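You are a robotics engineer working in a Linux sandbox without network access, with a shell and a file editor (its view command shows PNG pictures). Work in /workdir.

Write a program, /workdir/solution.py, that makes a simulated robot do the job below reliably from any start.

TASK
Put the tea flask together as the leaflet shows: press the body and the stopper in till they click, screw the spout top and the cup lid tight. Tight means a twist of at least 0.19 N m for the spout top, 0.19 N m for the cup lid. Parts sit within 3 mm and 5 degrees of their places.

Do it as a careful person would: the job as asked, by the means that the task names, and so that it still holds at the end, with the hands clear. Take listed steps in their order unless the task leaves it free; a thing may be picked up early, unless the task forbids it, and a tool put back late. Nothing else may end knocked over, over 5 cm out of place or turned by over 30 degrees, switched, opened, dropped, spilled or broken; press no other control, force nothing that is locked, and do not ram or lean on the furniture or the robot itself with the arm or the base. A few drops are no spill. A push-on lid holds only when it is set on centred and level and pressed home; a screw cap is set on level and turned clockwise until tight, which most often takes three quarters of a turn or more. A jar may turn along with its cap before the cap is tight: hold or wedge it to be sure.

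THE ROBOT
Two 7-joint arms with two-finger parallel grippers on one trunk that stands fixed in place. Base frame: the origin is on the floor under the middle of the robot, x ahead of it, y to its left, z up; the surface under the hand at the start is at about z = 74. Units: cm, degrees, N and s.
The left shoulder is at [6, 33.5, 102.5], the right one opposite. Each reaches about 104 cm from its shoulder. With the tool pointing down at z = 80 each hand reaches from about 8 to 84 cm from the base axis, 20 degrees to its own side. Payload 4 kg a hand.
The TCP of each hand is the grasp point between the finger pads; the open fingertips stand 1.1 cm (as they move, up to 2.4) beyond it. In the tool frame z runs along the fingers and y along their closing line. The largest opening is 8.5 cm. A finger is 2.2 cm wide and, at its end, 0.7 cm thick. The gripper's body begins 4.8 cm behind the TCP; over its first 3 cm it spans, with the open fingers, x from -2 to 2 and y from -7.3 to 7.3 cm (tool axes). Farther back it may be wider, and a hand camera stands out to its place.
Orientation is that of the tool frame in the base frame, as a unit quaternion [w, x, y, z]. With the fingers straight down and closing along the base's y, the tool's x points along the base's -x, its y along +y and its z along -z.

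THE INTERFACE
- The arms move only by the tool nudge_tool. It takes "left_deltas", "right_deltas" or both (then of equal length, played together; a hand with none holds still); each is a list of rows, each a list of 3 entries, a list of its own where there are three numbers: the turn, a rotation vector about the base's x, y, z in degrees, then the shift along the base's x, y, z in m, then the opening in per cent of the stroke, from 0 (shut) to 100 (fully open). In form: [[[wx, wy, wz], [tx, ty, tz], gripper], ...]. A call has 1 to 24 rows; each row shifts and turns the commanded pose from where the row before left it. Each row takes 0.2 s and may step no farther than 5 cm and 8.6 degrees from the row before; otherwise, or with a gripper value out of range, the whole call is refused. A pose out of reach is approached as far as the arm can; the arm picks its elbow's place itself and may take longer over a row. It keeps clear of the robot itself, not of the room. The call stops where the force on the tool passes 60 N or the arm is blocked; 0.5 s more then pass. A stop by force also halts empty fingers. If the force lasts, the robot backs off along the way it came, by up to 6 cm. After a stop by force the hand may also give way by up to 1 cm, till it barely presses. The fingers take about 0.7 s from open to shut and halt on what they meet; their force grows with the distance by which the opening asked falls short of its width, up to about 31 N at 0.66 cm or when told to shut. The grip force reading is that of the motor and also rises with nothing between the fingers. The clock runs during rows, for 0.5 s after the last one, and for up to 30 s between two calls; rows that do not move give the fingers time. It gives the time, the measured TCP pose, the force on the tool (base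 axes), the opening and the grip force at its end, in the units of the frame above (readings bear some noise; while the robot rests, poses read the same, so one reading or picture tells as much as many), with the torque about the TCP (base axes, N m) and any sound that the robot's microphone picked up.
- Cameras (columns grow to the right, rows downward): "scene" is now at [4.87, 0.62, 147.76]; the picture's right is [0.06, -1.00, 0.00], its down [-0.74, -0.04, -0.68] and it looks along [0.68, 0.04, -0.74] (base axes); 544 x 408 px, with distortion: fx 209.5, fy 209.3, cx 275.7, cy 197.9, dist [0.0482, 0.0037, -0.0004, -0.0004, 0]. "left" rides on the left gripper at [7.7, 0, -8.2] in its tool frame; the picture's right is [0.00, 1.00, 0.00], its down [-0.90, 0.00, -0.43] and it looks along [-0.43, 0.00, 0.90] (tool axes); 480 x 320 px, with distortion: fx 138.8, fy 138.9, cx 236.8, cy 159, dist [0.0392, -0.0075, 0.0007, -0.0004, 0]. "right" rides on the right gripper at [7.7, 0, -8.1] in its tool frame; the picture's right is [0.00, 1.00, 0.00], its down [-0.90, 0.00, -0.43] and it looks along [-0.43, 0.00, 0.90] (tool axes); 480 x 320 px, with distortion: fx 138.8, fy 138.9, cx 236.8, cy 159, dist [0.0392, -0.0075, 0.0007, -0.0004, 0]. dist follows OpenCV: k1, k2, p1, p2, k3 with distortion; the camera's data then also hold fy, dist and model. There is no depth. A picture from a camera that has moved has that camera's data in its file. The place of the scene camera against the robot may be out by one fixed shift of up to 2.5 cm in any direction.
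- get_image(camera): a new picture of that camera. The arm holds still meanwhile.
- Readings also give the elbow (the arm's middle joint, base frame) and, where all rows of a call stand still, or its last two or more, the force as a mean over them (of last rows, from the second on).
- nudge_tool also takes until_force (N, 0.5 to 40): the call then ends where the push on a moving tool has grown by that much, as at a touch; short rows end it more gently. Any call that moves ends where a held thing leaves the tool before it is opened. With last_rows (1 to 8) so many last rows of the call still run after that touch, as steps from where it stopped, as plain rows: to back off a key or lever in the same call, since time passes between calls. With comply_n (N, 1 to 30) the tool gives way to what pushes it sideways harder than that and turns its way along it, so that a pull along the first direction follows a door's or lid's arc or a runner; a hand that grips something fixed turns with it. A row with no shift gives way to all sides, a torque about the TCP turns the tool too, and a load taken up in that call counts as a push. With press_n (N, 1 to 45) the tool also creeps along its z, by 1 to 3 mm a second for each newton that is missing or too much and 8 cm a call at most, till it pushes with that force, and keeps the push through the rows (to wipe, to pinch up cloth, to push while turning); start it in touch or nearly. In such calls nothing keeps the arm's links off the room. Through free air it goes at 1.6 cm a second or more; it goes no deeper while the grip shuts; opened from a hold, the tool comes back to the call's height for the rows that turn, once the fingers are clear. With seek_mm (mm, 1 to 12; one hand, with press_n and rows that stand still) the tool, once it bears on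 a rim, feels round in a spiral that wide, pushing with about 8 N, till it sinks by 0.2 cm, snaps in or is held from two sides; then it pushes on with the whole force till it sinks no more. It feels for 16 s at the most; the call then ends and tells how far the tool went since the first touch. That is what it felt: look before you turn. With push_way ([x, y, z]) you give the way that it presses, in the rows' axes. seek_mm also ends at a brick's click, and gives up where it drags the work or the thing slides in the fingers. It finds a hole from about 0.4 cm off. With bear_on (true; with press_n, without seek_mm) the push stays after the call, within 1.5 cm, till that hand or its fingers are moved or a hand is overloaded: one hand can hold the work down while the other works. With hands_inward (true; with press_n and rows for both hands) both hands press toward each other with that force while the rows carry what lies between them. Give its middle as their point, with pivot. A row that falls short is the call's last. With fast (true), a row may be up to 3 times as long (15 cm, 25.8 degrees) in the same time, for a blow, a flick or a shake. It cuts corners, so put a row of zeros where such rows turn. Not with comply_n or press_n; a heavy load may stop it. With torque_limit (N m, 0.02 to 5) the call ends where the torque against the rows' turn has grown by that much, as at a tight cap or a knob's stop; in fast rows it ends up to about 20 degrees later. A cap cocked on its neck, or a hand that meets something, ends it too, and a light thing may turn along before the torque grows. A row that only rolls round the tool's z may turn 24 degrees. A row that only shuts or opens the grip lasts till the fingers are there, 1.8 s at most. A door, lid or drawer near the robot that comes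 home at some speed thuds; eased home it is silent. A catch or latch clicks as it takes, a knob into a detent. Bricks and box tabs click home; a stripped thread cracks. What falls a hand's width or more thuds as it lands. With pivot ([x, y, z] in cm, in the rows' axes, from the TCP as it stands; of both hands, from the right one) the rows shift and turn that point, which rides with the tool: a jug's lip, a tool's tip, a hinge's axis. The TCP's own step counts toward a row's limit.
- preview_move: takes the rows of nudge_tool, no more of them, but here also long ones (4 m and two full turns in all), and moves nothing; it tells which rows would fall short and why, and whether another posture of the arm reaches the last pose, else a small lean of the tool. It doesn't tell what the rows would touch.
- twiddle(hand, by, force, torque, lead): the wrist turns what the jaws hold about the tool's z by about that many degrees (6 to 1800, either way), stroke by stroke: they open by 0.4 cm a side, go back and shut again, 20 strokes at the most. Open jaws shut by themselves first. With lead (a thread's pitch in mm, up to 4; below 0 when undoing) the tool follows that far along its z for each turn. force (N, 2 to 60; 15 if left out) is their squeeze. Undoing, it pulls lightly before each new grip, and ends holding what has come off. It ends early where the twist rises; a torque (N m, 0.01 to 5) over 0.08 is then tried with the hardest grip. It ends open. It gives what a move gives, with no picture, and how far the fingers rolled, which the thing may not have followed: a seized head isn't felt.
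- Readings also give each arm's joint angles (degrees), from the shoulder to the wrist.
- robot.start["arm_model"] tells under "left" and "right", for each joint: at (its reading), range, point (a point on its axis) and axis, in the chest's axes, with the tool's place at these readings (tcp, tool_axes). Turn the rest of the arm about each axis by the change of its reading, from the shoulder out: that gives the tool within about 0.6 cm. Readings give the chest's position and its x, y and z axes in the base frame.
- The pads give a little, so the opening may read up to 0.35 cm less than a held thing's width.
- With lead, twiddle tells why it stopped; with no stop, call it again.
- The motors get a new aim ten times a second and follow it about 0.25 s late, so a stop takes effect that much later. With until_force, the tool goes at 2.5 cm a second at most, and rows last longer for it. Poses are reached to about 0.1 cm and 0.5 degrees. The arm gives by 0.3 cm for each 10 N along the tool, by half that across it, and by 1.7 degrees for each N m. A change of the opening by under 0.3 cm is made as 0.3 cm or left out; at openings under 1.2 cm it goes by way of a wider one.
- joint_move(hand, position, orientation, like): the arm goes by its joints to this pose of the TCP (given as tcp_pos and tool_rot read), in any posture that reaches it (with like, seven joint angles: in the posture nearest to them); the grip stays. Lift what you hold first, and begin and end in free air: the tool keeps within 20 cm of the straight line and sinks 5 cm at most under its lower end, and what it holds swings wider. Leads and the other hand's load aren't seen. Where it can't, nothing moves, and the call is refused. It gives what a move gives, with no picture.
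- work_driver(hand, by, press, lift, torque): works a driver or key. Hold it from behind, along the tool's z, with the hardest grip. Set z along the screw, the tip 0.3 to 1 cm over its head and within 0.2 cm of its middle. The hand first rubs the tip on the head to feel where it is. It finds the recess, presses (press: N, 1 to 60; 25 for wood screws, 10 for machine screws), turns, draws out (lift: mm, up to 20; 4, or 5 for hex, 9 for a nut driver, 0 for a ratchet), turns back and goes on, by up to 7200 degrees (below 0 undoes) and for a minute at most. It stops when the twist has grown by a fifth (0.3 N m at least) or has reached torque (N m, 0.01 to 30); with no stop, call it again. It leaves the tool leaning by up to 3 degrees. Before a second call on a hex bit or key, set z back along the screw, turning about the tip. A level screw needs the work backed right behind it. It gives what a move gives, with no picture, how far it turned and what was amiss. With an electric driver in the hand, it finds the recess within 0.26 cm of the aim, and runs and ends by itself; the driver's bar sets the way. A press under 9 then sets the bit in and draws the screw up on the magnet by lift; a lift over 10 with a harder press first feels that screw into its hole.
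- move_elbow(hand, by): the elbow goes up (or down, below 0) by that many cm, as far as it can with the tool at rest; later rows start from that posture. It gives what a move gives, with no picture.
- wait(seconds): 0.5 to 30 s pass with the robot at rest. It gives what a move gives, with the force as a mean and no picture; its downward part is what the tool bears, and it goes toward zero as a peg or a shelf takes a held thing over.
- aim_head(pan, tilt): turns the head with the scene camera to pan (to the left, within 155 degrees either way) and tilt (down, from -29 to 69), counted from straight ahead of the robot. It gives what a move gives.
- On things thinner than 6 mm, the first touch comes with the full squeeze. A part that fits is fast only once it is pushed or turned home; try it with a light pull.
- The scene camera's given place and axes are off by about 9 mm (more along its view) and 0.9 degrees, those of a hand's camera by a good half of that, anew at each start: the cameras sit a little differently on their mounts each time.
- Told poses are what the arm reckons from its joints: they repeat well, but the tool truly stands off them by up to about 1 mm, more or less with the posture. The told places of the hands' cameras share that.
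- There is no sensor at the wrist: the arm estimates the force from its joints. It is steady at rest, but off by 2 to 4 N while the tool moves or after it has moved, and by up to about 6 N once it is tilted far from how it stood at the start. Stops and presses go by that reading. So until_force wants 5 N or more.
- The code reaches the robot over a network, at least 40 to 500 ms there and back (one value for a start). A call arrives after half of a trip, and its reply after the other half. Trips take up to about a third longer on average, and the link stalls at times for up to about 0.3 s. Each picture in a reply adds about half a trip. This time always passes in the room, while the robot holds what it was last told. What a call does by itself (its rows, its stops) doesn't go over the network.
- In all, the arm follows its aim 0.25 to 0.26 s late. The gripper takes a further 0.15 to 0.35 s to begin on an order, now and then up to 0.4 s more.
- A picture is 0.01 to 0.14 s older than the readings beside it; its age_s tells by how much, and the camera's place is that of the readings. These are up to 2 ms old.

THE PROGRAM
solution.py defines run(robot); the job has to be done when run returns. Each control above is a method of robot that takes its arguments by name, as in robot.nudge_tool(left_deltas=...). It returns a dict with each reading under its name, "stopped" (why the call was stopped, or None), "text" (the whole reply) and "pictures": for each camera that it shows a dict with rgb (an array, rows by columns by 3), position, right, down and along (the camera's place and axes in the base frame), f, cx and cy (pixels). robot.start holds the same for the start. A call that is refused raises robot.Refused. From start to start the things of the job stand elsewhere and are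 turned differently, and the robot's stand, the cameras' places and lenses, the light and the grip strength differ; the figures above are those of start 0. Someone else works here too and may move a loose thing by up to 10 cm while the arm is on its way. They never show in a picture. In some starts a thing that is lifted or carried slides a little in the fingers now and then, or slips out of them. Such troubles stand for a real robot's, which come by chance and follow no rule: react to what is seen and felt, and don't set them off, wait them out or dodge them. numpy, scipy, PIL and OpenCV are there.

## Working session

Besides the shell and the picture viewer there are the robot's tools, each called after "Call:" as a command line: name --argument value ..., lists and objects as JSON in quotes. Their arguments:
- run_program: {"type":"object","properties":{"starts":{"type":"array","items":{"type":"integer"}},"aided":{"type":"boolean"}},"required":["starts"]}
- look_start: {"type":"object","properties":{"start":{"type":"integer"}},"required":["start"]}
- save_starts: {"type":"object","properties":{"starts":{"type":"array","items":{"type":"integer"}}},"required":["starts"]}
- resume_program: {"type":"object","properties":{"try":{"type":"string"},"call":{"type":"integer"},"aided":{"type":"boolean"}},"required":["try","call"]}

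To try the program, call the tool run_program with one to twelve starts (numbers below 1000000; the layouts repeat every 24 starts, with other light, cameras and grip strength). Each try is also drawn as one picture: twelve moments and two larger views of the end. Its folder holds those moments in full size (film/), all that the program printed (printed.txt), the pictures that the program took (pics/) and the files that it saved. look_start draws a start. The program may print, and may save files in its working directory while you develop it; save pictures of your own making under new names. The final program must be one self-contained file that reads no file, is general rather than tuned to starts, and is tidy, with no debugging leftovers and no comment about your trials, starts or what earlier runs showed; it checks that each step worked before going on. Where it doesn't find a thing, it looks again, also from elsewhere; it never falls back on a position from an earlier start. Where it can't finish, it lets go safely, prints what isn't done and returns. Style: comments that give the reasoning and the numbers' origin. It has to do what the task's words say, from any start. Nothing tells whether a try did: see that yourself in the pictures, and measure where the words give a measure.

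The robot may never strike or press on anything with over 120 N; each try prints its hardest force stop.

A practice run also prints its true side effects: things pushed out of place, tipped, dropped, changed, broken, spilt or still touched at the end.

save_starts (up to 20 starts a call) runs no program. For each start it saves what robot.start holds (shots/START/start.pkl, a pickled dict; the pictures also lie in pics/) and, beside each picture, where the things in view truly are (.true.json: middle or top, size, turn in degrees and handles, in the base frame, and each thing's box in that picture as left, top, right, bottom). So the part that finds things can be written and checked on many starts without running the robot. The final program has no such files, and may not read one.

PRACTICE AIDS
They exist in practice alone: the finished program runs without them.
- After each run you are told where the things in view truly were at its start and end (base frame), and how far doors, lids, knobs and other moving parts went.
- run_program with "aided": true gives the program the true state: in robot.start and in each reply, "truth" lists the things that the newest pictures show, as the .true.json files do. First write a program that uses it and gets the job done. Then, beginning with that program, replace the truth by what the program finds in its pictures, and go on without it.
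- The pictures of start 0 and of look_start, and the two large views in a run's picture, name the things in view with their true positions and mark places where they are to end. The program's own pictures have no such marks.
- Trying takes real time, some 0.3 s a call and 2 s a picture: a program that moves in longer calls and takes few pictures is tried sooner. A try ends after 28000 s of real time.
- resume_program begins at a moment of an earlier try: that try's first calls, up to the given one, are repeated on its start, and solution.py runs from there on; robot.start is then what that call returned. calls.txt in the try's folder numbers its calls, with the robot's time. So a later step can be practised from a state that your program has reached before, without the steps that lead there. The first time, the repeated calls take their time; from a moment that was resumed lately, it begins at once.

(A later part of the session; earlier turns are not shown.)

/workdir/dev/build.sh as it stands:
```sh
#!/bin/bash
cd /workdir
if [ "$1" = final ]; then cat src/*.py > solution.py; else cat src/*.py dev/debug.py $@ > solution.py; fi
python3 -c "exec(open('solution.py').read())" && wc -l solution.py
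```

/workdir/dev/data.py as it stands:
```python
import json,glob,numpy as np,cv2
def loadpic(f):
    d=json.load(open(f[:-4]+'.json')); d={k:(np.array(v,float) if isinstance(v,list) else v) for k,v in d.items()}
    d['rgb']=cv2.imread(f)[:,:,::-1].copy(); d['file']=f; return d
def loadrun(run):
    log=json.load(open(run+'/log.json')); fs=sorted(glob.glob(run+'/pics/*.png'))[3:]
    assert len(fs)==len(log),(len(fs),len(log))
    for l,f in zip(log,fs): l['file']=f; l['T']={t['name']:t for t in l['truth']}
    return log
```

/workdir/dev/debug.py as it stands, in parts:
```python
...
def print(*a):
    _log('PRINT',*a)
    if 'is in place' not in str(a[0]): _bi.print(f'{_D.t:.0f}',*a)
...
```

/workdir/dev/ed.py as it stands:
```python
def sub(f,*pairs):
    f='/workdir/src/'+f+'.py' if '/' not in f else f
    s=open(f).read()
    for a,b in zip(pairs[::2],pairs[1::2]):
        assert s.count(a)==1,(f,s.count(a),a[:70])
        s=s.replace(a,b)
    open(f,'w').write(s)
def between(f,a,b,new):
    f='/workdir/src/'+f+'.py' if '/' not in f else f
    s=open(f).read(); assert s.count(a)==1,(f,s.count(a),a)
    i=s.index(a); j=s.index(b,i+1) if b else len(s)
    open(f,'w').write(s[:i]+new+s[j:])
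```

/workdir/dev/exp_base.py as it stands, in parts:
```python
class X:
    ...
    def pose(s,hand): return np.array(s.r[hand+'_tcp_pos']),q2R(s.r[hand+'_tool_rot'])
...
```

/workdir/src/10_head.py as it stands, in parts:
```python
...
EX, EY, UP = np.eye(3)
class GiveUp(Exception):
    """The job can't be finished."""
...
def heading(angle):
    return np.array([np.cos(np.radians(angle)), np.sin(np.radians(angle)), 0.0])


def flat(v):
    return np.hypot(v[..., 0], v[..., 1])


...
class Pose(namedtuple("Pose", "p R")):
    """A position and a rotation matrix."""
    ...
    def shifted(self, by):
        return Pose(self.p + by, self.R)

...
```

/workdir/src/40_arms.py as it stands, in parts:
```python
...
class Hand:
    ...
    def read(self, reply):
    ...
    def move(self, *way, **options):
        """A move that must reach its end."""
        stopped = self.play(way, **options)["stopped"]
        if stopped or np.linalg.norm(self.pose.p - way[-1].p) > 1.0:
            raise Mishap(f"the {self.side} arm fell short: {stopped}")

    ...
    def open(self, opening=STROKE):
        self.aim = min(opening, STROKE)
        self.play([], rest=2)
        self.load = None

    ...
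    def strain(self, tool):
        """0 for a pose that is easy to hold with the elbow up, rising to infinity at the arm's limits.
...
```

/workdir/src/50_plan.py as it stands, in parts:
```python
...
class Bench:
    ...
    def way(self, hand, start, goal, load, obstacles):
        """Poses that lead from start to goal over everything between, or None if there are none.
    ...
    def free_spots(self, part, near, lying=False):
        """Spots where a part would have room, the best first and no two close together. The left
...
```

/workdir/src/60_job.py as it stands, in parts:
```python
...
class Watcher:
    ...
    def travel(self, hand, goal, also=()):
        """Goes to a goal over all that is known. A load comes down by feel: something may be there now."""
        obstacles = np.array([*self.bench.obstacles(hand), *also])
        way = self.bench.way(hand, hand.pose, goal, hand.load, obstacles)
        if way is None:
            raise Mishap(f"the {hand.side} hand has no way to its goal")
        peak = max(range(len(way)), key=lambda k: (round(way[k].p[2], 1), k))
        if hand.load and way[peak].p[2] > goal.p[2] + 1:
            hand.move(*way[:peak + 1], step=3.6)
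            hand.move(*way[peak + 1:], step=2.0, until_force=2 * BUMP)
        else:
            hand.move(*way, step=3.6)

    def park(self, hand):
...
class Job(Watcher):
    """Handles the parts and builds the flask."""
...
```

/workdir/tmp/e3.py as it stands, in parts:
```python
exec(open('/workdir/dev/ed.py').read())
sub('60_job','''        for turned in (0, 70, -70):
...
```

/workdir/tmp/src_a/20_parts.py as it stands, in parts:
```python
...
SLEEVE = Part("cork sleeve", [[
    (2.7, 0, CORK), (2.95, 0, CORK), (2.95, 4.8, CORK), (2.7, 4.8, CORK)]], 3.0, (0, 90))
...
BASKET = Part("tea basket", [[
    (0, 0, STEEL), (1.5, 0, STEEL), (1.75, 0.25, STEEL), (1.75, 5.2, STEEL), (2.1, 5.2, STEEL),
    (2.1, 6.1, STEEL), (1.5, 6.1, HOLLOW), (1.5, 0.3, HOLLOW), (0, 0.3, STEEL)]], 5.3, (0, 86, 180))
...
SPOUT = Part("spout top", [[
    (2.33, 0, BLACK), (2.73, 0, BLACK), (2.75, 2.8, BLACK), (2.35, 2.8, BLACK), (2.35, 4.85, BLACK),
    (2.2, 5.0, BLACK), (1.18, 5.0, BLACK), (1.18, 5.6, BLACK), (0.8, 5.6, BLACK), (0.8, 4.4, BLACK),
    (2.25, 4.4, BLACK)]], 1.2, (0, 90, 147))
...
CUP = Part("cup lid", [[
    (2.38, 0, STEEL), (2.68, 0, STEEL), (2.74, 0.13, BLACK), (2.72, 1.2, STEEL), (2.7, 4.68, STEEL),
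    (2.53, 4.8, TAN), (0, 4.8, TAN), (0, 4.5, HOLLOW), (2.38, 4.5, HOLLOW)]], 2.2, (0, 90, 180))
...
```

Call:
run_program --starts '[2088,2094,2049,2022,2077,2057,2034,2046,2026,2086,2053,2061]' --aided true

```text
start 2088: the program ran to its end; ended at 912 s after 387 calls; force stops 0; side effects: none; picture: runs/033_start2088/film.png
truly, at the start (base frame, cm): flask boot middle [60.9, 18.6, 74.8], turned 133.0 degrees; cork sleeve middle [70.4, 35.5, 76.4], turned -98.0 degrees; carry ring middle [57.8, -7.0, 74.4], turned 99.0 degrees; tea basket middle [74.3, 4.9, 77.0], turned 33.0 degrees; strainer lid middle [77.7, -30.8, 75.0], turned -120.0 degrees; flask body middle [85.2, 19.8, 76.6], turned -137.0 degrees; spout top middle [71.1, 14.8, 76.8], turned -123.0 degrees; stopper middle [79.1, -14.0, 75.0], turned 16.0 degrees; cup lid middle [70.0, -12.5, 76.4], turned 89.0 degrees
truly, at the end (base frame, cm): flask boot middle [43.1, -5.4, 74.8], turned 111.0 degrees; cork sleeve middle [43.1, -5.4, 78.0], turned -114.0 degrees; carry ring middle [41.7, -4.9, 84.6], turned 156.0 degrees; flask body middle [43.1, -5.4, 80.6], turned -101.0 degrees; spout top middle [43.1, -5.4, 87.9], turned -118.0 degrees; stopper middle [43.1, -5.4, 90.9], turned 77.0 degrees; cup lid middle [43.1, -5.4, 90.3], turned 136.0 degrees
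212 the tea basket slipped out of the fingers
912 the flask is together
cpu 66 pics 96 calls 387

start 2094: the program ran to its end; ended at 830 s after 351 calls; force stops 0; side effects: none; picture: runs/033_start2094/film.png
truly, at the start (base frame, cm): flask boot middle [68.4, -10.6, 74.8], turned -109.0 degrees; cork sleeve middle [60.0, 8.3, 76.4], turned 55.0 degrees; carry ring middle [70.4, 2.2, 74.4], turned -106.0 degrees; tea basket middle [56.7, -5.8, 77.0], turned 165.0 degrees; strainer lid middle [56.4, -23.4, 75.0], turned 127.0 degrees; flask body middle [81.9, -2.4, 76.6], turned 121.0 degrees; spout top middle [69.7, -28.2, 76.8], turned 130.0 degrees; stopper middle [59.5, -46.5, 75.0], turned -44.0 degrees; cup lid middle [80.2, -34.3, 76.4], turned -35.0 degrees
truly, at the end (base frame, cm): flask boot middle [43.3, -4.9, 74.8], turned -102.0 degrees; cork sleeve middle [43.3, -4.9, 78.0], turned 66.0 degrees; carry ring middle [44.7, -5.6, 84.6], turned -26.0 degrees; flask body middle [43.2, -4.9, 80.6], turned -147.0 degrees; spout top middle [43.2, -4.9, 87.9], turned -162.0 degrees; stopper middle [43.2, -4.9, 90.9], turned 79.0 degrees; cup lid middle [43.2, -4.9, 90.3], turned 56.0 degrees
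219 the body seems to have been moved
830 the flask is together
cpu 60 pics 93 calls 351

start 2049: the program ran to its end; ended at 793 s after 328 calls; force stops 0; side effects: none; picture: runs/033_start2049/film.png
truly, at the start (base frame, cm): flask boot middle [72.6, 10.6, 74.8], turned 111.0 degrees; cork sleeve middle [48.8, 4.4, 76.4], turned 136.0 degrees; carry ring middle [75.9, 33.1, 74.4], turned -14.0 degrees; tea basket middle [72.4, -12.0, 77.0], turned 47.0 degrees; strainer lid middle [65.4, -35.1, 75.0], turned -66.0 degrees; flask body middle [60.4, 15.9, 76.6], turned -2.0 degrees; spout top middle [58.9, -3.2, 76.8], turned 135.0 degrees; stopper middle [49.3, -11.7, 75.0], turned -98.0 degrees; cup lid middle [71.0, -1.1, 76.4], turned -45.0 degrees
truly, at the end (base frame, cm): flask boot middle [43.0, -5.2, 74.8], turned 37.0 degrees; cork sleeve middle [43.1, -5.3, 78.0], turned -154.0 degrees; carry ring middle [44.4, -5.7, 84.6], turned -21.0 degrees; flask body middle [43.0, -5.2, 80.6], turned -87.0 degrees; spout top middle [43.0, -5.2, 87.9], turned 161.0 degrees; stopper middle [43.0, -5.2, 90.9], turned -109.0 degrees; cup lid middle [43.0, -5.2, 90.3], turned -39.0 degrees
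792 the flask is together
cpu 53 pics 84 calls 328

start 2022: the program ran to its end; ended at 863 s after 358 calls; force stops 0; side effects: none; picture: runs/033_start2022/film.png
truly, at the start (base frame, cm): flask boot middle [68.4, -10.6, 74.8], turned -109.0 degrees; cork sleeve middle [60.0, 8.3, 76.4], turned 55.0 degrees; carry ring middle [70.4, 2.2, 74.4], turned -106.0 degrees; tea basket middle [56.7, -5.8, 77.0], turned 165.0 degrees; strainer lid middle [56.4, -23.4, 75.0], turned 127.0 degrees; flask body middle [81.9, -2.4, 76.6], turned 121.0 degrees; spout top middle [69.7, -28.2, 76.8], turned 130.0 degrees; stopper middle [59.5, -46.5, 75.0], turned -44.0 degrees; cup lid middle [80.2, -34.3, 76.4], turned -35.0 degrees
truly, at the end (base frame, cm): flask boot middle [43.1, -5.4, 74.8], turned -107.0 degrees; cork sleeve middle [43.1, -5.4, 78.0], turned 59.0 degrees; carry ring middle [44.4, -6.3, 84.6], turned -30.0 degrees; flask body middle [43.1, -5.4, 80.6], turned -125.0 degrees; spout top middle [43.1, -5.4, 87.9], turned 153.0 degrees; stopper middle [43.1, -5.4, 90.9], turned 12.0 degrees; cup lid middle [43.1, -5.4, 90.3], turned 26.0 degrees
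171 the carry ring lies otherwise than planned
863 the flask is together
cpu 56 pics 93 calls 358

start 2077: the program ran to its end; ended at 848 s after 347 calls; force stops 0; side effects: none; picture: runs/033_start2077/film.png
truly, at the start (base frame, cm): flask boot middle [59.6, -11.3, 74.8], turned 121.0 degrees; cork sleeve middle [56.5, 2.3, 76.4], turned -115.0 degrees; carry ring middle [46.8, 15.5, 74.4], turned -161.0 degrees; tea basket middle [42.5, 1.9, 77.0], turned -71.0 degrees; strainer lid middle [72.2, 7.6, 75.0], turned -78.0 degrees; flask body middle [71.3, 29.4, 76.6], turned -9.0 degrees; spout top middle [64.7, 19.3, 76.8], turned 160.0 degrees; stopper middle [62.2, -36.0, 75.0], turned -180.0 degrees; cup lid middle [71.1, -22.7, 76.4], turned -171.0 degrees
truly, at the end (base frame, cm): flask boot middle [43.1, -5.3, 74.8], turned 112.0 degrees; cork sleeve middle [43.0, -5.3, 78.0], turned -92.0 degrees; carry ring middle [41.5, -5.2, 84.6], turned 177.0 degrees; flask body middle [43.1, -5.3, 80.6], turned -101.0 degrees; spout top middle [43.1, -5.3, 87.9], turned 162.0 degrees; stopper middle [43.1, -5.3, 90.9], turned -103.0 degrees; cup lid middle [43.1, -5.3, 90.3], turned -112.0 degrees
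248 the boot slipped out of the fingers
848 the flask is together
cpu 59 pics 92 calls 347

start 2057: the program ran to its end; ended at 842 s after 340 calls; force stops 0; side effects: none; picture: runs/033_start2057/film.png
truly, at the start (base frame, cm): flask boot middle [66.4, -20.5, 74.8], turned 70.0 degrees; cork sleeve middle [71.5, 2.9, 76.4], turned 156.0 degrees; carry ring middle [54.4, 6.9, 74.4], turned -106.0 degrees; tea basket middle [58.7, -9.9, 77.0], turned -130.0 degrees; strainer lid middle [46.7, -22.9, 75.0], turned -53.0 degrees; flask body middle [54.1, 30.2, 76.6], turned 18.0 degrees; spout top middle [69.8, -10.8, 76.8], turned 66.0 degrees; stopper middle [75.4, -21.1, 75.0], turned 75.0 degrees; cup lid middle [74.3, -32.8, 76.4], turned -177.0 degrees
truly, at the end (base frame, cm): flask boot middle [43.7, -6.0, 74.8], turned 93.0 degrees; cork sleeve middle [43.7, -5.9, 78.0], turned -167.0 degrees; carry ring middle [45.2, -6.2, 84.6], turned -11.0 degrees; flask body middle [43.7, -6.0, 80.6], turned -102.0 degrees; spout top middle [43.7, -6.0, 87.9], turned 93.0 degrees; stopper middle [43.7, -6.0, 90.9], turned 143.0 degrees; cup lid middle [43.7, -6.0, 90.3], turned -114.0 degrees
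842 the flask is together
cpu 60 pics 89 calls 340

start 2034: the program ran to its end; ended at 766 s after 311 calls; force stops 0; side effects: none; picture: runs/033_start2034/film.png
truly, at the start (base frame, cm): flask boot middle [71.9, -1.0, 74.8], turned 33.0 degrees; cork sleeve middle [59.3, 17.2, 76.4], turned -167.0 degrees; carry ring middle [70.6, 16.4, 74.4], turned -91.0 degrees; tea basket middle [63.2, -2.3, 77.0], turned -116.0 degrees; strainer lid middle [46.0, 16.1, 75.0], turned 36.0 degrees; flask body middle [69.6, 29.2, 76.6], turned -75.0 degrees; spout top middle [52.1, -12.7, 76.8], turned -90.0 degrees; stopper middle [70.5, -32.3, 75.0], turned -179.0 degrees; cup lid middle [62.7, -17.1, 76.4], turned -69.0 degrees; leaflet middle [88.2, -3.1, 87.3], turned -90.0 degrees
truly, at the end (base frame, cm): flask boot middle [43.2, -5.2, 74.8], turned 83.0 degrees; cork sleeve middle [43.2, -5.2, 78.0], turned -129.0 degrees; carry ring middle [44.6, -5.5, 84.6], turned -13.0 degrees; flask body middle [43.2, -5.2, 80.6], turned -102.0 degrees; spout top middle [43.2, -5.2, 87.9], turned -65.0 degrees; stopper middle [43.2, -5.2, 90.9], turned -169.0 degrees; cup lid middle [43.2, -5.2, 90.3], turned -2.0 degrees
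340 the cup lid seems to have been moved
765 the flask is together
cpu 62 pics 86 calls 311

start 2046: the program ran to its end; ended at 830 s after 362 calls; force stops 0; side effects: none; picture: runs/033_start2046/film.png
truly, at the start (base frame, cm): flask boot middle [68.4, -10.6, 74.8], turned -109.0 degrees; cork sleeve middle [60.0, 8.3, 76.4], turned 55.0 degrees; carry ring middle [70.4, 2.2, 74.4], turned -106.0 degrees; tea basket middle [56.7, -5.8, 77.0], turned 165.0 degrees; strainer lid middle [56.4, -23.4, 75.0], turned 127.0 degrees; flask body middle [81.9, -2.4, 76.6], turned 121.0 degrees; spout top middle [69.7, -28.2, 76.8], turned 130.0 degrees; stopper middle [59.5, -46.5, 75.0], turned -44.0 degrees; cup lid middle [80.2, -34.3, 76.4], turned -35.0 degrees
truly, at the end (base frame, cm): flask boot middle [42.8, -5.3, 74.8], turned -100.0 degrees; cork sleeve middle [42.7, -5.3, 78.0], turned 63.0 degrees; carry ring middle [44.1, -6.0, 84.6], turned -26.0 degrees; flask body middle [42.7, -5.3, 80.6], turned -126.0 degrees; spout top middle [42.7, -5.3, 87.9], turned -162.0 degrees; stopper middle [42.7, -5.3, 90.9], turned 11.0 degrees; cup lid middle [42.7, -5.3, 90.3], turned 33.0 degrees
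830 the flask is together
cpu 59 pics 91 calls 362

start 2026: the program ran to its end; ended at 786 s after 347 calls; force stops 0; side effects: none; picture: runs/033_start2026/film.png
truly, at the start (base frame, cm): flask boot middle [74.9, -17.3, 74.8], turned 2.0 degrees; cork sleeve middle [47.9, -19.0, 76.4], turned -108.0 degrees; carry ring middle [75.5, 17.8, 74.4], turned -111.0 degrees; tea basket middle [62.4, 11.4, 77.0], turned -20.0 degrees; strainer lid middle [72.8, 2.5, 75.0], turned -86.0 degrees; flask body middle [55.3, -3.1, 76.6], turned -89.0 degrees; spout top middle [52.8, -31.0, 76.8], turned -31.0 degrees; stopper middle [63.7, -7.8, 75.0], turned -140.0 degrees; cup lid middle [69.9, -33.4, 76.4], turned -91.0 degrees
truly, at the end (base frame, cm): flask boot middle [43.2, -5.2, 74.8], turned -17.0 degrees; cork sleeve middle [43.2, -5.1, 78.0], turned -60.0 degrees; carry ring middle [41.7, -5.3, 84.6], turned -171.0 degrees; flask body middle [43.2, -5.2, 80.6], turned 166.0 degrees; spout top middle [43.2, -5.2, 87.9], turned 33.0 degrees; stopper middle [43.2, -5.2, 90.9], turned -101.0 degrees; cup lid middle [43.2, -5.2, 90.3], turned -52.0 degrees
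786 the flask is together
cpu 53 pics 90 calls 347

start 2086: the program ran to its end; ended at 1315 s after 495 calls; force stops 0; side effects: none; picture: runs/033_start2086/film.png
truly, at the start (base frame, cm): flask boot middle [55.3, 1.2, 74.8], turned -14.0 degrees; cork sleeve middle [46.8, -15.0, 76.4], turned -112.0 degrees; carry ring middle [73.7, -15.1, 74.4], turned -10.0 degrees; tea basket middle [56.5, -24.9, 77.0], turned 31.0 degrees; strainer lid middle [55.9, -12.7, 75.0], turned 82.0 degrees; flask body middle [68.4, 14.4, 76.6], turned 106.0 degrees; spout top middle [64.6, -26.7, 76.8], turned -101.0 degrees; stopper middle [64.3, -42.1, 75.0], turned 13.0 degrees; cup lid middle [51.1, -49.1, 76.4], turned -95.0 degrees; leaflet middle [91.4, -8.9, 87.3], turned -88.0 degrees
truly, at the end (base frame, cm): flask boot middle [43.0, -5.5, 74.8], turned -19.0 degrees; cork sleeve middle [43.1, -5.5, 78.0], turned -60.0 degrees; carry ring middle [44.6, -5.3, 84.6], turned 10.0 degrees; flask body middle [43.1, -5.5, 80.6], turned -36.0 degrees; spout top middle [43.1, -5.5, 87.9], turned -17.0 degrees; stopper middle [43.1, -5.5, 90.9], turned 60.0 degrees; cup lid middle [43.1, -5.5, 90.3], turned 169.0 degrees
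304 the tea basket seems to have been moved
882 the tea basket slipped out of the fingers
1315 the flask is together
cpu 181 pics 144 calls 495

start 2053: the program ran to its end; ended at 803 s after 347 calls; force stops 0; side effects: none; picture: runs/033_start2053/film.png
truly, at the start (base frame, cm): flask boot middle [59.6, -11.3, 74.8], turned 121.0 degrees; cork sleeve middle [56.5, 2.3, 76.4], turned -115.0 degrees; carry ring middle [46.8, 15.5, 74.4], turned -161.0 degrees; tea basket middle [42.5, 1.9, 77.0], turned -71.0 degrees; strainer lid middle [72.2, 7.7, 75.0], turned -78.0 degrees; flask body middle [71.3, 29.4, 76.6], turned -9.0 degrees; spout top middle [64.7, 19.4, 76.8], turned 160.0 degrees; stopper middle [62.2, -36.0, 75.0], turned -180.0 degrees; cup lid middle [71.1, -22.7, 76.4], turned -171.0 degrees; leaflet middle [90.3, -4.4, 87.3], turned -90.0 degrees
truly, at the end (base frame, cm): flask boot middle [43.0, -5.1, 74.8], turned 124.0 degrees; cork sleeve middle [43.0, -5.1, 78.0], turned -93.0 degrees; carry ring middle [41.6, -4.5, 84.6], turned 156.0 degrees; flask body middle [43.0, -5.1, 80.6], turned -124.0 degrees; spout top middle [43.0, -5.1, 87.9], turned 160.0 degrees; stopper middle [43.0, -5.1, 90.9], turned -117.0 degrees; cup lid middle [43.0, -5.1, 90.3], turned -133.0 degrees
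803 the flask is together
cpu 54 pics 89 calls 347

start 2061: the program ran to its end; ended at 799 s after 327 calls; force stops 0; side effects: none; picture: runs/033_start2061/film.png
truly, at the start (base frame, cm): flask boot middle [61.7, -16.6, 74.8], turned 167.0 degrees; cork sleeve middle [49.6, -2.4, 76.4], turned -106.0 degrees; carry ring middle [57.3, 26.3, 74.4], turned 104.0 degrees; tea basket middle [70.0, -18.3, 77.0], turned -68.0 degrees; strainer lid middle [62.1, -29.3, 75.0], turned 99.0 degrees; flask body middle [63.8, 4.6, 76.6], turned 156.0 degrees; spout top middle [34.3, -19.5, 76.8], turned -177.0 degrees; stopper middle [49.7, -20.5, 75.0], turned 82.0 degrees; cup lid middle [61.7, -6.9, 76.4], turned 114.0 degrees; leaflet middle [89.5, 5.5, 87.3], turned -91.0 degrees
truly, at the end (base frame, cm): flask boot middle [43.0, -5.0, 74.8], turned 149.0 degrees; cork sleeve middle [42.9, -5.0, 78.0], turned -125.0 degrees; carry ring middle [41.4, -4.7, 84.6], turned 168.0 degrees; flask body middle [43.0, -5.0, 80.6], turned -35.0 degrees; spout top middle [43.0, -5.0, 87.9], turned -115.0 degrees; stopper middle [43.0, -5.0, 90.9], turned 34.0 degrees; cup lid middle [43.0, -5.0, 90.3], turned 150.0 degrees
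799 the flask is together
cpu 52 pics 85 calls 327
```

```bash
cd /workdir; grep -H 'SUSPECT\|LOSE.*\] \[.*\]$' runs/033_*/log.txt | grep 'SUSPECT' | cut -c15-150; echo; grep -v '   \. \|locate\|  pic\|      fit\|like\|  load\|  flask' runs/033_start2086/log.txt | awk '$1>860' | cut -c1-140 | head -70
```

```text
2034/log.txt: 339.9 c141   SUSPECT cup lid [60.    7.02 74.  ] [68.1  4.  76.4]
2034/log.txt: 339.9 c141   SUSPECTS {} ['cup lid']
2034/log.txt: 339.9 c142   SUSPECT cup lid [60.    7.02 74.  ] [68.1  4.  76.4]
2034/log.txt: 345.3 c144   SUSPECTS {'strict': True} ['cup lid']
2057/log.txt: 478.1 c199   SUSPECT strainer lid [64.47  5.44 74.  ] [64.4  5.6 75. ]
2057/log.txt: 478.1 c199   SUSPECTS {} ['strainer lid']
2086/log.txt: 304.2 c99   SUSPECT tea basket [ 56.49 -24.97  74.  ] [ 49.3 -28.7  77. ]
2086/log.txt: 304.2 c99   SUSPECTS {} ['tea basket']
2086/log.txt: 310.1 c102   SUSPECTS {'strict': True} ['tea basket']
2086/log.txt: 887.8 c337   SUSPECTS {'strict': True} ['strainer lid']
2094/log.txt: 219.2 c84   SUSPECT body [85.48 -7.46 76.6 ] [80.1  3.6 76.6]
2094/log.txt: 219.2 c84   SUSPECTS {} ['body']
2094/log.txt: 223.9 c87   SUSPECTS {'strict': True} ['body']

 864.8 c325   LOSE carry ring [42.97 -5.27 74.  ] [42.98 -5.22 84.6 ]
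 864.8 c326   onflask [ 0.04 -0.05 -0.02] 0.1 [84.2, 85.0] 0
 864.8 c326   record flask [42.97 -5.27 74.  ] 0 0.2 err[ 0.07 -0.07  0.  ] tilt0
 864.8 c326 PRINT the carry ring is in place
 864.8 c326 MOUNT tea basket None
 864.8 c326 PICK tea basket left [61.58  8.45 81.54] [-24.   0.  -0.] 0.0
 881.9 c334 PRINT the tea basket slipped out of the fingers
 881.9 c334   LOSE tea basket [52.11  2.99 87.94] [52.4 -0.5 76.3]
 887.8 c337   SUSPECTS {'strict': True} ['strainer lid']
 887.8 c337 SEARCH tea basket [52.11  2.99 87.94] [52.3 -0.6 76. ]
 899.1 c341   record tea basket [53.73  1.88 75.73] 86 0.3 err[ 0.06 -0.24 -0.06] tilt86
 903.4 c343 PICK tea basket left [52.95  0.33 77.16] [ 63. -15.  -0.] 1.1
 918.9 c350 SET [58.74  5.72 75.73] 86 [-66. -15.  -0.]
 933.9 c354   record tea basket [58.74  5.72 75.73] 86 2.0 err[ 0.1   0.2  -0.06] tilt86
 937.6 c357 PICK tea basket left [55.65 12.15 77.28] [113. -30.  -0.] 1.7
 956.7 c365 SET [61.5 11.5 74. ] 0 [58. 56.  0.]
 965.9 c368   record tea basket [61.5 11.5 74. ] 0 2.0 err[-0.1   0.1   0.05] tilt0
 969.5 c371 MOUNT tea basket None
 969.5 c371 PICK tea basket left [61.54 11.23 81.54] [-22.  -0.  -0.] 0.0
1011.8 c392   LOSE tea basket [42.96 -5.32 74.  ] [43.  -5.2 84.7]
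1011.8 c393   onflask [-0.04 -0.05  0.06] 0.02 [81.6, 87.7] 0
1011.8 c393   record flask [42.96 -5.32 74.  ] 0 0.2 err[-0.04 -0.12  0.  ] tilt0
1011.8 c393 PRINT the tea basket is in place
1011.8 c393 MOUNT strainer lid None
1011.8 c393 PICK strainer lid left [ 55.95 -12.83  77.55] [-43.   0.  -0.] 1.0
1050.4 c415   LOSE strainer lid [43.   -5.39 74.  ] [43.  -5.2 88.2]
1050.4 c416   onflask [-0.01 -0.05  0.06] 0.34 [87.1, 89.2] 0
1050.4 c416   record flask [43.   -5.39 74.  ] 0 0.2 err[ 0.   -0.19  0.  ] tilt0
1050.4 c416 PRINT the strainer lid is in place
1050.4 c416 MOUNT spout top None
1050.4 c416 PICK spout top left [40.52 12.93 77.21] [-31.   0.  -0.] 0.0
1151.2 c439   LOSE spout top [42.98 -5.38 74.  ] [43.  -5.2 87.9]
1151.2 c440   onflask [-0.05 -0.07  0.05] 0.17 [85.1, 90.7] 0
1151.2 c440   record flask [42.98 -5.38 74.  ] 0 0.2 err[-0.02 -0.18  0.  ] tilt0
1151.2 c440 PRINT the spout top is in place
1151.2 c440 MOUNT stopper None
1151.2 c440 PICK stopper left [46.5   5.43 77.36] [25.  0. -0.] 0.3
1201.9 c466   LOSE stopper [42.98 -5.37 74.  ] [43.1 -5.5 90.9]
1201.9 c467   onflask [ 0.   -0.02 -0.02] 0.41 [89.9, 91.9] 1
1201.9 c467   record flask [42.98 -5.37 74.  ] 0 0.2 err[-0.02 -0.07  0.  ] tilt0
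1201.9 c467 PRINT the stopper is in place
1201.9 c467 MOUNT cup lid None
1201.9 c467 PICK cup lid left [66.1  -0.65 78.22] [-30.   0.  -0.] 0.5
1301.9 c489   LOSE cup lid [43.13 -5.6  74.  ] [43.1 -5.5 90.3]
1301.9 c490   onflask [-0.02 -0.05  0.01] 0.22 [87.9, 92.7] 0
1301.9 c490   record flask [43.13 -5.6  74.  ] 0 0.2 err[ 0.13 -0.1   0.  ] tilt0
1301.9 c490 PRINT the cup lid is in place
1315.0 c495 PRINT the flask is together
```

```bash
cd /workdir; cat > tmp/e4.py <<'EOF'
exec(open('/workdir/dev/ed.py').read())
sub('60_job','''        peak = max(range(len(way))''','''        way = [hand.pose, *way]
        peak = max(range(len(way))''','''            hand.move(*way, step=3.6)
''','''            hand.move(*way[1:], step=3.6)
''')
EOF
python3 tmp/e4.py; grep -n -A16 'def travel' src/60_job.py; cat > dev/exp10.py <<'EOF'

# fault injection: a part is believed elsewhere, and a load is set down on its true place
_sd=Job.set_down; _ts=Job.take_station; _X={}
def _set_down(s,hand,tool,pose):
    _X['n']=_X.get('n',0)+1
    if _X['n']==1:
        B=s.bench; k=int(abs(s.robot.start['left_tcp_pos'][0])*100)+int(s.robot.start['pictures']['scene']['f']*10); rng=np.random.default_rng(k)
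        V=[p for p in (CUP,BASKET,SPOUT,SLEEVE) if p in B.poses and hand.strain(tool.shifted(B.poses[p].p-pose.p))<1]
        v=V[rng.integers(len(V))]; true=B.poses[v]
        fake=min((q for q in B.free_spots(v,true.p,True) if flat(q-true.p)>8),key=lambda q:flat(q-true.p))
        d=true.p-pose.p+rng.uniform(0,2.5)*heading(rng.uniform(0,360)); d[2]=0; tool,pose=tool.shifted(d),pose.shifted(d)
        high=rng.random()<0.7
        if high: s.travel(hand,tool.shifted(8.5*UP))
        B.poses[v]=Pose(fake,true.R); print('INJECT',hand.load.part.name,'onto',v.name,true.p.round(1),'believed',fake,'high',high,'off',round(flat(pose.p-true.p),1))
    _sd(s,hand,tool,pose)
def _take(s,hold): raise GiveUp('test over')
Job.set_down=_set_down; Job.take_station=_take
_run2=run
def run(robot): _X.clear(); _run2(robot)
EOF
dev/build.sh dev/exp10.py
```

```text
66:    def travel(self, hand, goal, also=()):
67-        """Goes to a goal over all that is known. A load comes down by feel: something may be there now."""
68-        obstacles = np.array([*self.bench.obstacles(hand), *also])
69-        way = self.bench.way(hand, hand.pose, goal, hand.load, obstacles)
70-        if way is None:
71-            raise Mishap(f"the {hand.side} hand has no way to its goal")
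72-        way = [hand.pose, *way]
73-        peak = max(range(len(way)), key=lambda k: (round(way[k].p[2], 1), k))
74-        if hand.load and way[peak].p[2] > goal.p[2] + 1:
75-            hand.move(*way[:peak + 1], step=3.6)
76-            hand.move(*way[peak + 1:], step=2.0, until_force=2 * BUMP)
77-        else:
78-            hand.move(*way[1:], step=3.6)
79-
80-    def park(self, hand):
81-        """Takes a hand home, and brings its elbow back up if that has swung aside."""
82-        if hand is self.right and self.bench.station:
2063 solution.py
```

Call:
run_program --starts '[2001,2003,2004,2007,2009,2011,2016,2019]' --aided true

```text
start 2001: the program ran to its end; ended at 385 s after 157 calls; force stops 0; side effects: none; picture: runs/034_start2001/film.png
truly, at the start (base frame, cm): flask boot middle [72.6, 10.6, 74.8], turned 111.0 degrees; cork sleeve middle [48.8, 4.4, 76.4], turned 136.0 degrees; carry ring middle [75.9, 33.1, 74.4], turned -14.0 degrees; tea basket middle [72.4, -12.0, 77.0], turned 47.0 degrees; strainer lid middle [65.4, -35.1, 75.0], turned -66.0 degrees; flask body middle [60.4, 15.9, 76.6], turned -2.0 degrees; spout top middle [58.9, -3.2, 76.8], turned 135.0 degrees; stopper middle [49.3, -11.7, 75.0], turned -98.0 degrees; cup lid middle [71.0, -1.1, 76.4], turned -45.0 degrees
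truly, at the end (base frame, cm): flask boot middle [43.1, -4.9, 74.8], turned 43.0 degrees; cork sleeve middle [48.8, 4.4, 76.4], turned 136.0 degrees; carry ring middle [75.9, 33.1, 74.4], turned -14.0 degrees; tea basket middle [63.1, 5.3, 77.0], turned 63.0 degrees; strainer lid middle [45.1, 14.5, 75.0], turned -15.0 degrees; flask body middle [56.9, 20.5, 80.2], turned -102.0 degrees; spout top middle [58.9, -3.2, 76.8], turned 135.0 degrees; stopper middle [49.4, 23.5, 75.0], turned -61.0 degrees; cup lid middle [64.5, 28.0, 76.4], turned -42.0 degrees
133 INJECT stopper onto cork sleeve [48.9  4.4 74. ] believed [47.  -3.5 74. ] high True off 1.6
137 the left arm fell short: stopped in row 4 (left hand): the force on the tool changed by as much as was asked; the commanded pose now lies on the row's line, as far along as the tool got
232 the fingers didn't get hold of the tea basket
385 stopped: test over; not done: body, cork sleeve, carry ring, tea basket, strainer lid, spout top, stopper, cup lid
cpu 54 pics 46 calls 157

start 2003: the program ran to its end; ended at 385 s after 155 calls; force stops 0; side effects: none; picture: runs/034_start2003/film.png
truly, at the start (base frame, cm): flask boot middle [51.5, -3.0, 74.8], turned 42.0 degrees; cork sleeve middle [50.8, 19.9, 76.4], turned -174.0 degrees; carry ring middle [74.1, 6.3, 74.4], turned 67.0 degrees; tea basket middle [61.4, 6.1, 77.0], turned 153.0 degrees; strainer lid middle [66.8, -32.8, 75.0], turned -161.0 degrees; flask body middle [72.5, 26.1, 76.6], turned -165.0 degrees; spout top middle [64.0, -4.3, 76.8], turned 135.0 degrees; stopper middle [64.0, -15.9, 75.0], turned -9.0 degrees; cup lid middle [72.2, -9.5, 76.4], turned 177.0 degrees
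truly, at the end (base frame, cm): flask boot middle [42.9, -4.9, 74.8], turned 35.0 degrees; cork sleeve middle [50.8, 19.9, 76.4], turned -174.0 degrees; carry ring middle [58.2, 33.9, 74.4], turned 50.0 degrees; tea basket middle [61.4, 6.1, 77.0], turned 153.0 degrees; strainer lid middle [57.2, -11.0, 75.0], turned -138.0 degrees; flask body middle [39.1, 17.6, 80.2], turned 57.0 degrees; spout top middle [63.7, -4.2, 76.8], turned 135.0 degrees; stopper middle [52.6, 7.0, 75.0], turned 16.0 degrees; cup lid middle [42.1, 7.1, 76.4], turned -174.0 degrees
118 INJECT stopper onto spout top [63.9 -4.4 74. ] believed [ 56. -14.  74.] high True off 0.3
121 the right arm fell short: stopped in row 4 (right hand): the force on the tool changed by as much as was asked; the commanded pose now lies on the row's line, as far along as the tool got
385 stopped: test over; not done: body, cork sleeve, carry ring, tea basket, strainer lid, spout top, stopper, cup lid
cpu 53 pics 43 calls 155

start 2004: the program ran to its end; ended at 521 s after 191 calls; force stops 0; side effects: none; picture: runs/034_start2004/film.png
truly, at the start (base frame, cm): flask boot middle [69.7, 7.5, 74.8], turned 98.0 degrees; cork sleeve middle [79.8, 15.9, 76.4], turned -137.0 degrees; carry ring middle [61.1, -2.0, 74.4], turned -6.0 degrees; tea basket middle [47.9, -16.2, 77.0], turned -132.0 degrees; strainer lid middle [69.4, 17.2, 75.0], turned 134.0 degrees; flask body middle [92.1, 36.7, 76.6], turned 12.0 degrees; spout top middle [76.2, -14.0, 76.8], turned 92.0 degrees; stopper middle [57.1, 11.1, 75.0], turned -21.0 degrees; cup lid middle [65.6, -10.5, 76.4], turned 108.0 degrees
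truly, at the end (base frame, cm): flask boot middle [69.7, 7.5, 74.8], turned 98.0 degrees; cork sleeve middle [47.7, -16.1, 76.4], turned -131.0 degrees; carry ring middle [61.1, -2.0, 74.4], turned -6.0 degrees; tea basket middle [48.0, -16.2, 77.0], turned -132.0 degrees; strainer lid middle [69.4, 17.2, 75.0], turned 134.0 degrees; flask body middle [92.1, 36.7, 76.6], turned 12.0 degrees; spout top middle [76.2, -14.0, 76.8], turned 92.0 degrees; stopper middle [57.1, 11.1, 75.0], turned -21.0 degrees; cup lid middle [65.6, -10.5, 76.4], turned 108.0 degrees
135 INJECT cork sleeve onto tea basket [ 47.9 -16.3  74. ] believed [48.5 -8.  74. ] high True off 1.4
521 stopped: the cork sleeve can't be found; not done: boot, body, cork sleeve, carry ring, tea basket, strainer lid, spout top, stopper, cup lid
cpu 93 pics 84 calls 191

start 2007: the program ran to its end; ended at 337 s after 135 calls; force stops 0; side effects: none; picture: runs/034_start2007/film.png
truly, at the start (base frame, cm): flask boot middle [74.8, -24.8, 74.8], turned -86.0 degrees; cork sleeve middle [81.1, 12.6, 76.4], turned 170.0 degrees; carry ring middle [51.2, 27.8, 74.4], turned 169.0 degrees; tea basket middle [57.2, -2.2, 77.0], turned -10.0 degrees; strainer lid middle [66.2, -18.8, 75.0], turned -173.0 degrees; flask body middle [68.4, 16.4, 76.6], turned -154.0 degrees; spout top middle [76.6, -2.7, 76.8], turned -152.0 degrees; stopper middle [65.9, 2.8, 75.0], turned -91.0 degrees; cup lid middle [50.4, -24.5, 76.4], turned 71.0 degrees
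truly, at the end (base frame, cm): flask boot middle [43.0, -5.1, 74.8], turned -16.0 degrees; cork sleeve middle [66.4, 28.0, 76.4], turned -160.0 degrees; carry ring middle [51.2, 27.8, 74.4], turned 169.0 degrees; tea basket middle [57.2, -2.2, 77.0], turned -10.0 degrees; strainer lid middle [43.6, 7.0, 75.0], turned -140.0 degrees; flask body middle [69.1, 16.1, 80.2], turned -115.0 degrees; spout top middle [54.0, 8.6, 76.8], turned -115.0 degrees; stopper middle [65.9, 2.8, 75.0], turned -91.0 degrees; cup lid middle [46.5, 17.5, 76.4], turned 111.0 degrees
128 INJECT cork sleeve onto cup lid [ 50.4 -24.5  74. ] believed [ 44.  -18.5  74. ] high False off 2.5
128 the left hand has no way to its goal
336 stopped: test over; not done: body, cork sleeve, carry ring, tea basket, strainer lid, spout top, stopper, cup lid
cpu 46 pics 39 calls 135

start 2009: the program ran to its end; ended at 474 s after 175 calls; force stops 0; side effects: none; picture: runs/034_start2009/film.png
truly, at the start (base frame, cm): flask boot middle [66.4, -20.5, 74.8], turned 70.0 degrees; cork sleeve middle [71.5, 2.9, 76.4], turned 156.0 degrees; carry ring middle [54.4, 6.9, 74.4], turned -106.0 degrees; tea basket middle [58.7, -9.9, 77.0], turned -130.0 degrees; strainer lid middle [46.7, -22.9, 75.0], turned -53.0 degrees; flask body middle [54.1, 30.2, 76.6], turned 18.0 degrees; spout top middle [69.8, -10.8, 76.8], turned 66.0 degrees; stopper middle [75.4, -21.1, 75.0], turned 75.0 degrees; cup lid middle [74.3, -32.8, 76.4], turned -177.0 degrees
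truly, at the end (base frame, cm): flask boot middle [42.9, -5.0, 74.8], turned 95.0 degrees; cork sleeve middle [63.3, 15.9, 76.4], turned 164.0 degrees; carry ring middle [54.4, 6.9, 74.4], turned -106.0 degrees; tea basket middle [58.7, -9.9, 77.0], turned -130.0 degrees; strainer lid middle [47.9, 16.0, 75.0], turned -19.0 degrees; flask body middle [54.1, 29.2, 80.2], turned -105.0 degrees; spout top middle [39.0, 20.6, 76.8], turned 114.0 degrees; stopper middle [63.3, 3.9, 75.2], turned 153.0 degrees; cup lid middle [43.5, 6.9, 76.4], turned -131.0 degrees
130 INJECT stopper onto spout top [ 69.9 -10.8  74. ] believed [47.  -9.5 74. ] high True off 1.9
134 the right arm fell short: stopped in row 3 (right hand): the force on the tool changed by as much as was asked; the commanded pose now lies on the row's line, as far along as the tool got
146 the stopper slipped out of the fingers
474 stopped: test over; not done: body, cork sleeve, carry ring, tea basket, strainer lid, spout top, stopper, cup lid
cpu 68 pics 48 calls 175

start 2011: the program ran to its end; ended at 394 s after 147 calls; force stops 0; side effects: none; picture: runs/034_start2011/film.png
truly, at the start (base frame, cm): flask boot middle [52.7, 16.7, 74.8], turned 58.0 degrees; cork sleeve middle [66.2, 2.0, 76.4], turned 69.0 degrees; carry ring middle [54.2, 7.2, 74.4], turned 175.0 degrees; tea basket middle [55.9, -6.0, 77.0], turned 113.0 degrees; strainer lid middle [47.2, -12.8, 75.0], turned -28.0 degrees; flask body middle [70.4, 18.7, 76.6], turned 55.0 degrees; spout top middle [84.0, 21.8, 76.8], turned 63.0 degrees; stopper middle [62.6, -17.6, 75.0], turned -30.0 degrees; cup lid middle [65.3, -10.5, 76.4], turned 10.0 degrees
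truly, at the end (base frame, cm): flask boot middle [42.9, -5.0, 74.8], turned 25.0 degrees; cork sleeve middle [66.2, 2.0, 76.4], turned 69.0 degrees; carry ring middle [54.2, 7.2, 74.4], turned 175.0 degrees; tea basket middle [56.0, -6.0, 77.0], turned 113.0 degrees; strainer lid middle [51.0, 32.5, 75.0], turned 18.0 degrees; flask body middle [64.5, 20.5, 80.2], turned -101.0 degrees; spout top middle [65.9, 32.4, 76.8], turned 111.0 degrees; stopper middle [42.1, 8.4, 75.0], turned -16.0 degrees; cup lid middle [45.1, 17.5, 76.4], turned 41.0 degrees
143 INJECT stopper onto tea basket [56.  -5.9 74. ] believed [44.  -0.5 74. ] high True off 1.9
147 the right arm fell short: stopped in row 3 (right hand): the force on the tool changed by as much as was asked; the commanded pose now lies on the row's line, as far along as the tool got
394 stopped: test over; not done: body, cork sleeve, carry ring, tea basket, strainer lid, spout top, stopper, cup lid
cpu 51 pics 41 calls 147

start 2016: the program ran to its end; ended at 438 s after 183 calls; force stops 0; side effects: none; picture: runs/034_start2016/film.png
truly, at the start (base frame, cm): flask boot middle [60.9, 18.6, 74.8], turned 133.0 degrees; cork sleeve middle [70.4, 35.5, 76.4], turned -98.0 degrees; carry ring middle [57.8, -7.0, 74.4], turned 99.0 degrees; tea basket middle [74.3, 4.9, 77.0], turned 33.0 degrees; strainer lid middle [77.7, -30.8, 75.0], turned -120.0 degrees; flask body middle [85.2, 19.8, 76.6], turned -137.0 degrees; spout top middle [71.1, 14.8, 76.8], turned -123.0 degrees; stopper middle [79.1, -14.0, 75.0], turned 16.0 degrees; cup lid middle [70.0, -12.5, 76.4], turned 89.0 degrees
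truly, at the end (base frame, cm): flask boot middle [43.2, -5.1, 74.8], turned 101.0 degrees; cork sleeve middle [70.4, 35.5, 76.4], turned -97.0 degrees; carry ring middle [48.2, 35.7, 74.4], turned 170.0 degrees; tea basket middle [52.8, 11.5, 77.0], turned 71.0 degrees; strainer lid middle [63.1, 8.4, 75.0], turned -86.0 degrees; flask body middle [60.0, 31.0, 80.2], turned -92.0 degrees; spout top middle [71.1, 14.8, 76.8], turned -123.0 degrees; stopper middle [44.9, 5.4, 75.0], turned -4.0 degrees; cup lid middle [55.4, 1.0, 76.4], turned 107.0 degrees
119 the fingers didn't get hold of the stopper
155 INJECT carry ring onto cork sleeve [70.2 35.6 74. ] believed [62. 31. 74.] high False off 0.0
166 the left arm fell short: stopped in row 12 (left hand): the force on the tool changed by as much as was asked; the commanded pose now lies on the row's line, as far along as the tool got
438 stopped: test over; not done: body, cork sleeve, carry ring, tea basket, strainer lid, spout top, stopper, cup lid
cpu 46 pics 51 calls 183

start 2019: the program ran to its end; ended at 426 s after 176 calls; force stops 0; side effects: none; picture: runs/034_start2019/film.png
truly, at the start (base frame, cm): flask boot middle [69.3, -2.4, 74.8], turned -147.0 degrees; cork sleeve middle [61.6, 18.2, 76.4], turned 144.0 degrees; carry ring middle [74.1, 10.3, 74.4], turned 78.0 degrees; tea basket middle [78.0, -3.2, 77.0], turned 101.0 degrees; strainer lid middle [53.4, 9.2, 75.0], turned 35.0 degrees; flask body middle [87.0, 29.6, 76.6], turned 28.0 degrees; spout top middle [71.6, -13.1, 76.8], turned 112.0 degrees; stopper middle [76.0, -26.1, 75.0], turned 98.0 degrees; cup lid middle [53.4, -5.3, 76.4], turned 27.0 degrees
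truly, at the end (base frame, cm): flask boot middle [42.9, -5.3, 74.8], turned 156.0 degrees; cork sleeve middle [68.6, 20.0, 76.4], turned 144.0 degrees; carry ring middle [60.7, 30.8, 74.4], turned 61.0 degrees; tea basket middle [63.0, 10.1, 77.0], turned 116.0 degrees; strainer lid middle [53.4, 9.2, 75.0], turned 35.0 degrees; flask body middle [49.6, 32.5, 80.2], turned -73.0 degrees; spout top middle [51.0, 19.0, 76.8], turned 145.0 degrees; stopper middle [45.0, 7.1, 75.0], turned 178.0 degrees; cup lid middle [57.1, -0.6, 76.4], turned 32.0 degrees
140 INJECT stopper onto cup lid [53.3 -5.2 74. ] believed [44.  -3.5 74. ] high True off 0.6
144 the right arm fell short: stopped in row 4 (right hand): the force on the tool changed by as much as was asked; the commanded pose now lies on the row's line, as far along as the tool got
426 stopped: test over; not done: body, cork sleeve, carry ring, tea basket, strainer lid, spout top, stopper, cup lid
cpu 53 pics 47 calls 176
```

```bash
cd /workdir; grep -v '   \. \|      fit\|like\|  load\|  flask' runs/034_start2004/log.txt | awk '$1>134' | cut -c1-130 | head -42; python3 dev/lp.py 4 1 034_start2004:20 034_start2004:21 034_start2004:22 034_start2004:23
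```

```text
 134.9 c45 PRINT INJECT cork sleeve onto tea basket [ 47.9 -16.3  74. ] believed [48.5 -8.  74. ] high True off 1.4
 134.9 c45 SET [ 49.36 -16.3   74.  ] 0 [-7. 15. -0.]
 144.4 c49   record cork sleeve [ 49.36 -16.3   74.  ] 0 2.0 err[ 1.66 -0.2   0.  ] tilt0
 147.7 c52   pic 18 left call 52
 147.7 c52     locate cork sleeve none
 147.7 c52   LOSE cork sleeve [ 49.36 -16.3   76.4 ] [ 47.7 -16.1  76.4]
 147.7 c52     locate cup lid 0.67 D25 err[ 0.04 -0.09  0.  ] tilt0
 147.7 c52     locate carry ring 0.86 D26 err[ 0.08 -0.08  0.  ] tilt0
 147.7 c52 SEARCH cork sleeve [ 49.36 -16.3   76.4 ] [ 47.7 -16.1  76.4]
 158.2 c55   pic 19 right call 55
 162.5 c57   pic 20 right call 57
 167.9 c59   pic 21 right call 59
 174.9 c61   pic 22 right call 61
 180.5 c63   pic 23 scene call 63
 180.5 c63 SEARCH cork sleeve [ 48.16 -16.3   76.4 ] [ 47.7 -16.1  76.4]
 186.8 c65   pic 24 right call 65
 191.2 c67   pic 25 right call 67
 196.5 c69   pic 26 right call 69
 203.6 c71   pic 27 right call 71
 203.6 c71 SEARCH cork sleeve [ 48.13 -16.28  76.4 ] [ 47.7 -16.1  76.4]
 208.8 c73   pic 28 right call 73
 213.0 c75   pic 29 right call 75
 218.1 c77   pic 30 right call 77
 224.8 c79   pic 31 right call 79
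 224.8 c79   LOSE tea basket [48.5  -8.   77.05] [ 48.  -16.2  77. ]
 224.8 c79   LOSE strainer lid [69.56 17.16 75.02] [69.4 17.2 75. ]
 224.8 c79 SEARCH cork sleeve [ 49.36 -16.3   76.4 ] [ 47.7 -16.1  76.4]
 230.1 c81   pic 32 right call 81
 234.1 c83   pic 33 right call 83
 239.0 c85   pic 34 right call 85
 245.6 c87   pic 35 right call 87
 251.1 c89   pic 36 right call 89
 256.5 c91   pic 37 right call 91
 263.4 c93   pic 38 right call 93
 268.7 c95   pic 39 scene call 95
 268.7 c95 SEARCH cork sleeve [ 48.12 -16.28  76.4 ] [ 47.7 -16.1  76.4]
 275.1 c97   pic 40 right call 97
 278.9 c99   pic 41 right call 99
 284.4 c101   pic 42 right call 101
 291.5 c103   pic 43 right call 103
 291.5 c103 SEARCH cork sleeve [ 48.14 -16.29  76.4 ] [ 47.7 -16.1  76.4]
 296.9 c105   pic 44 right call 105
```

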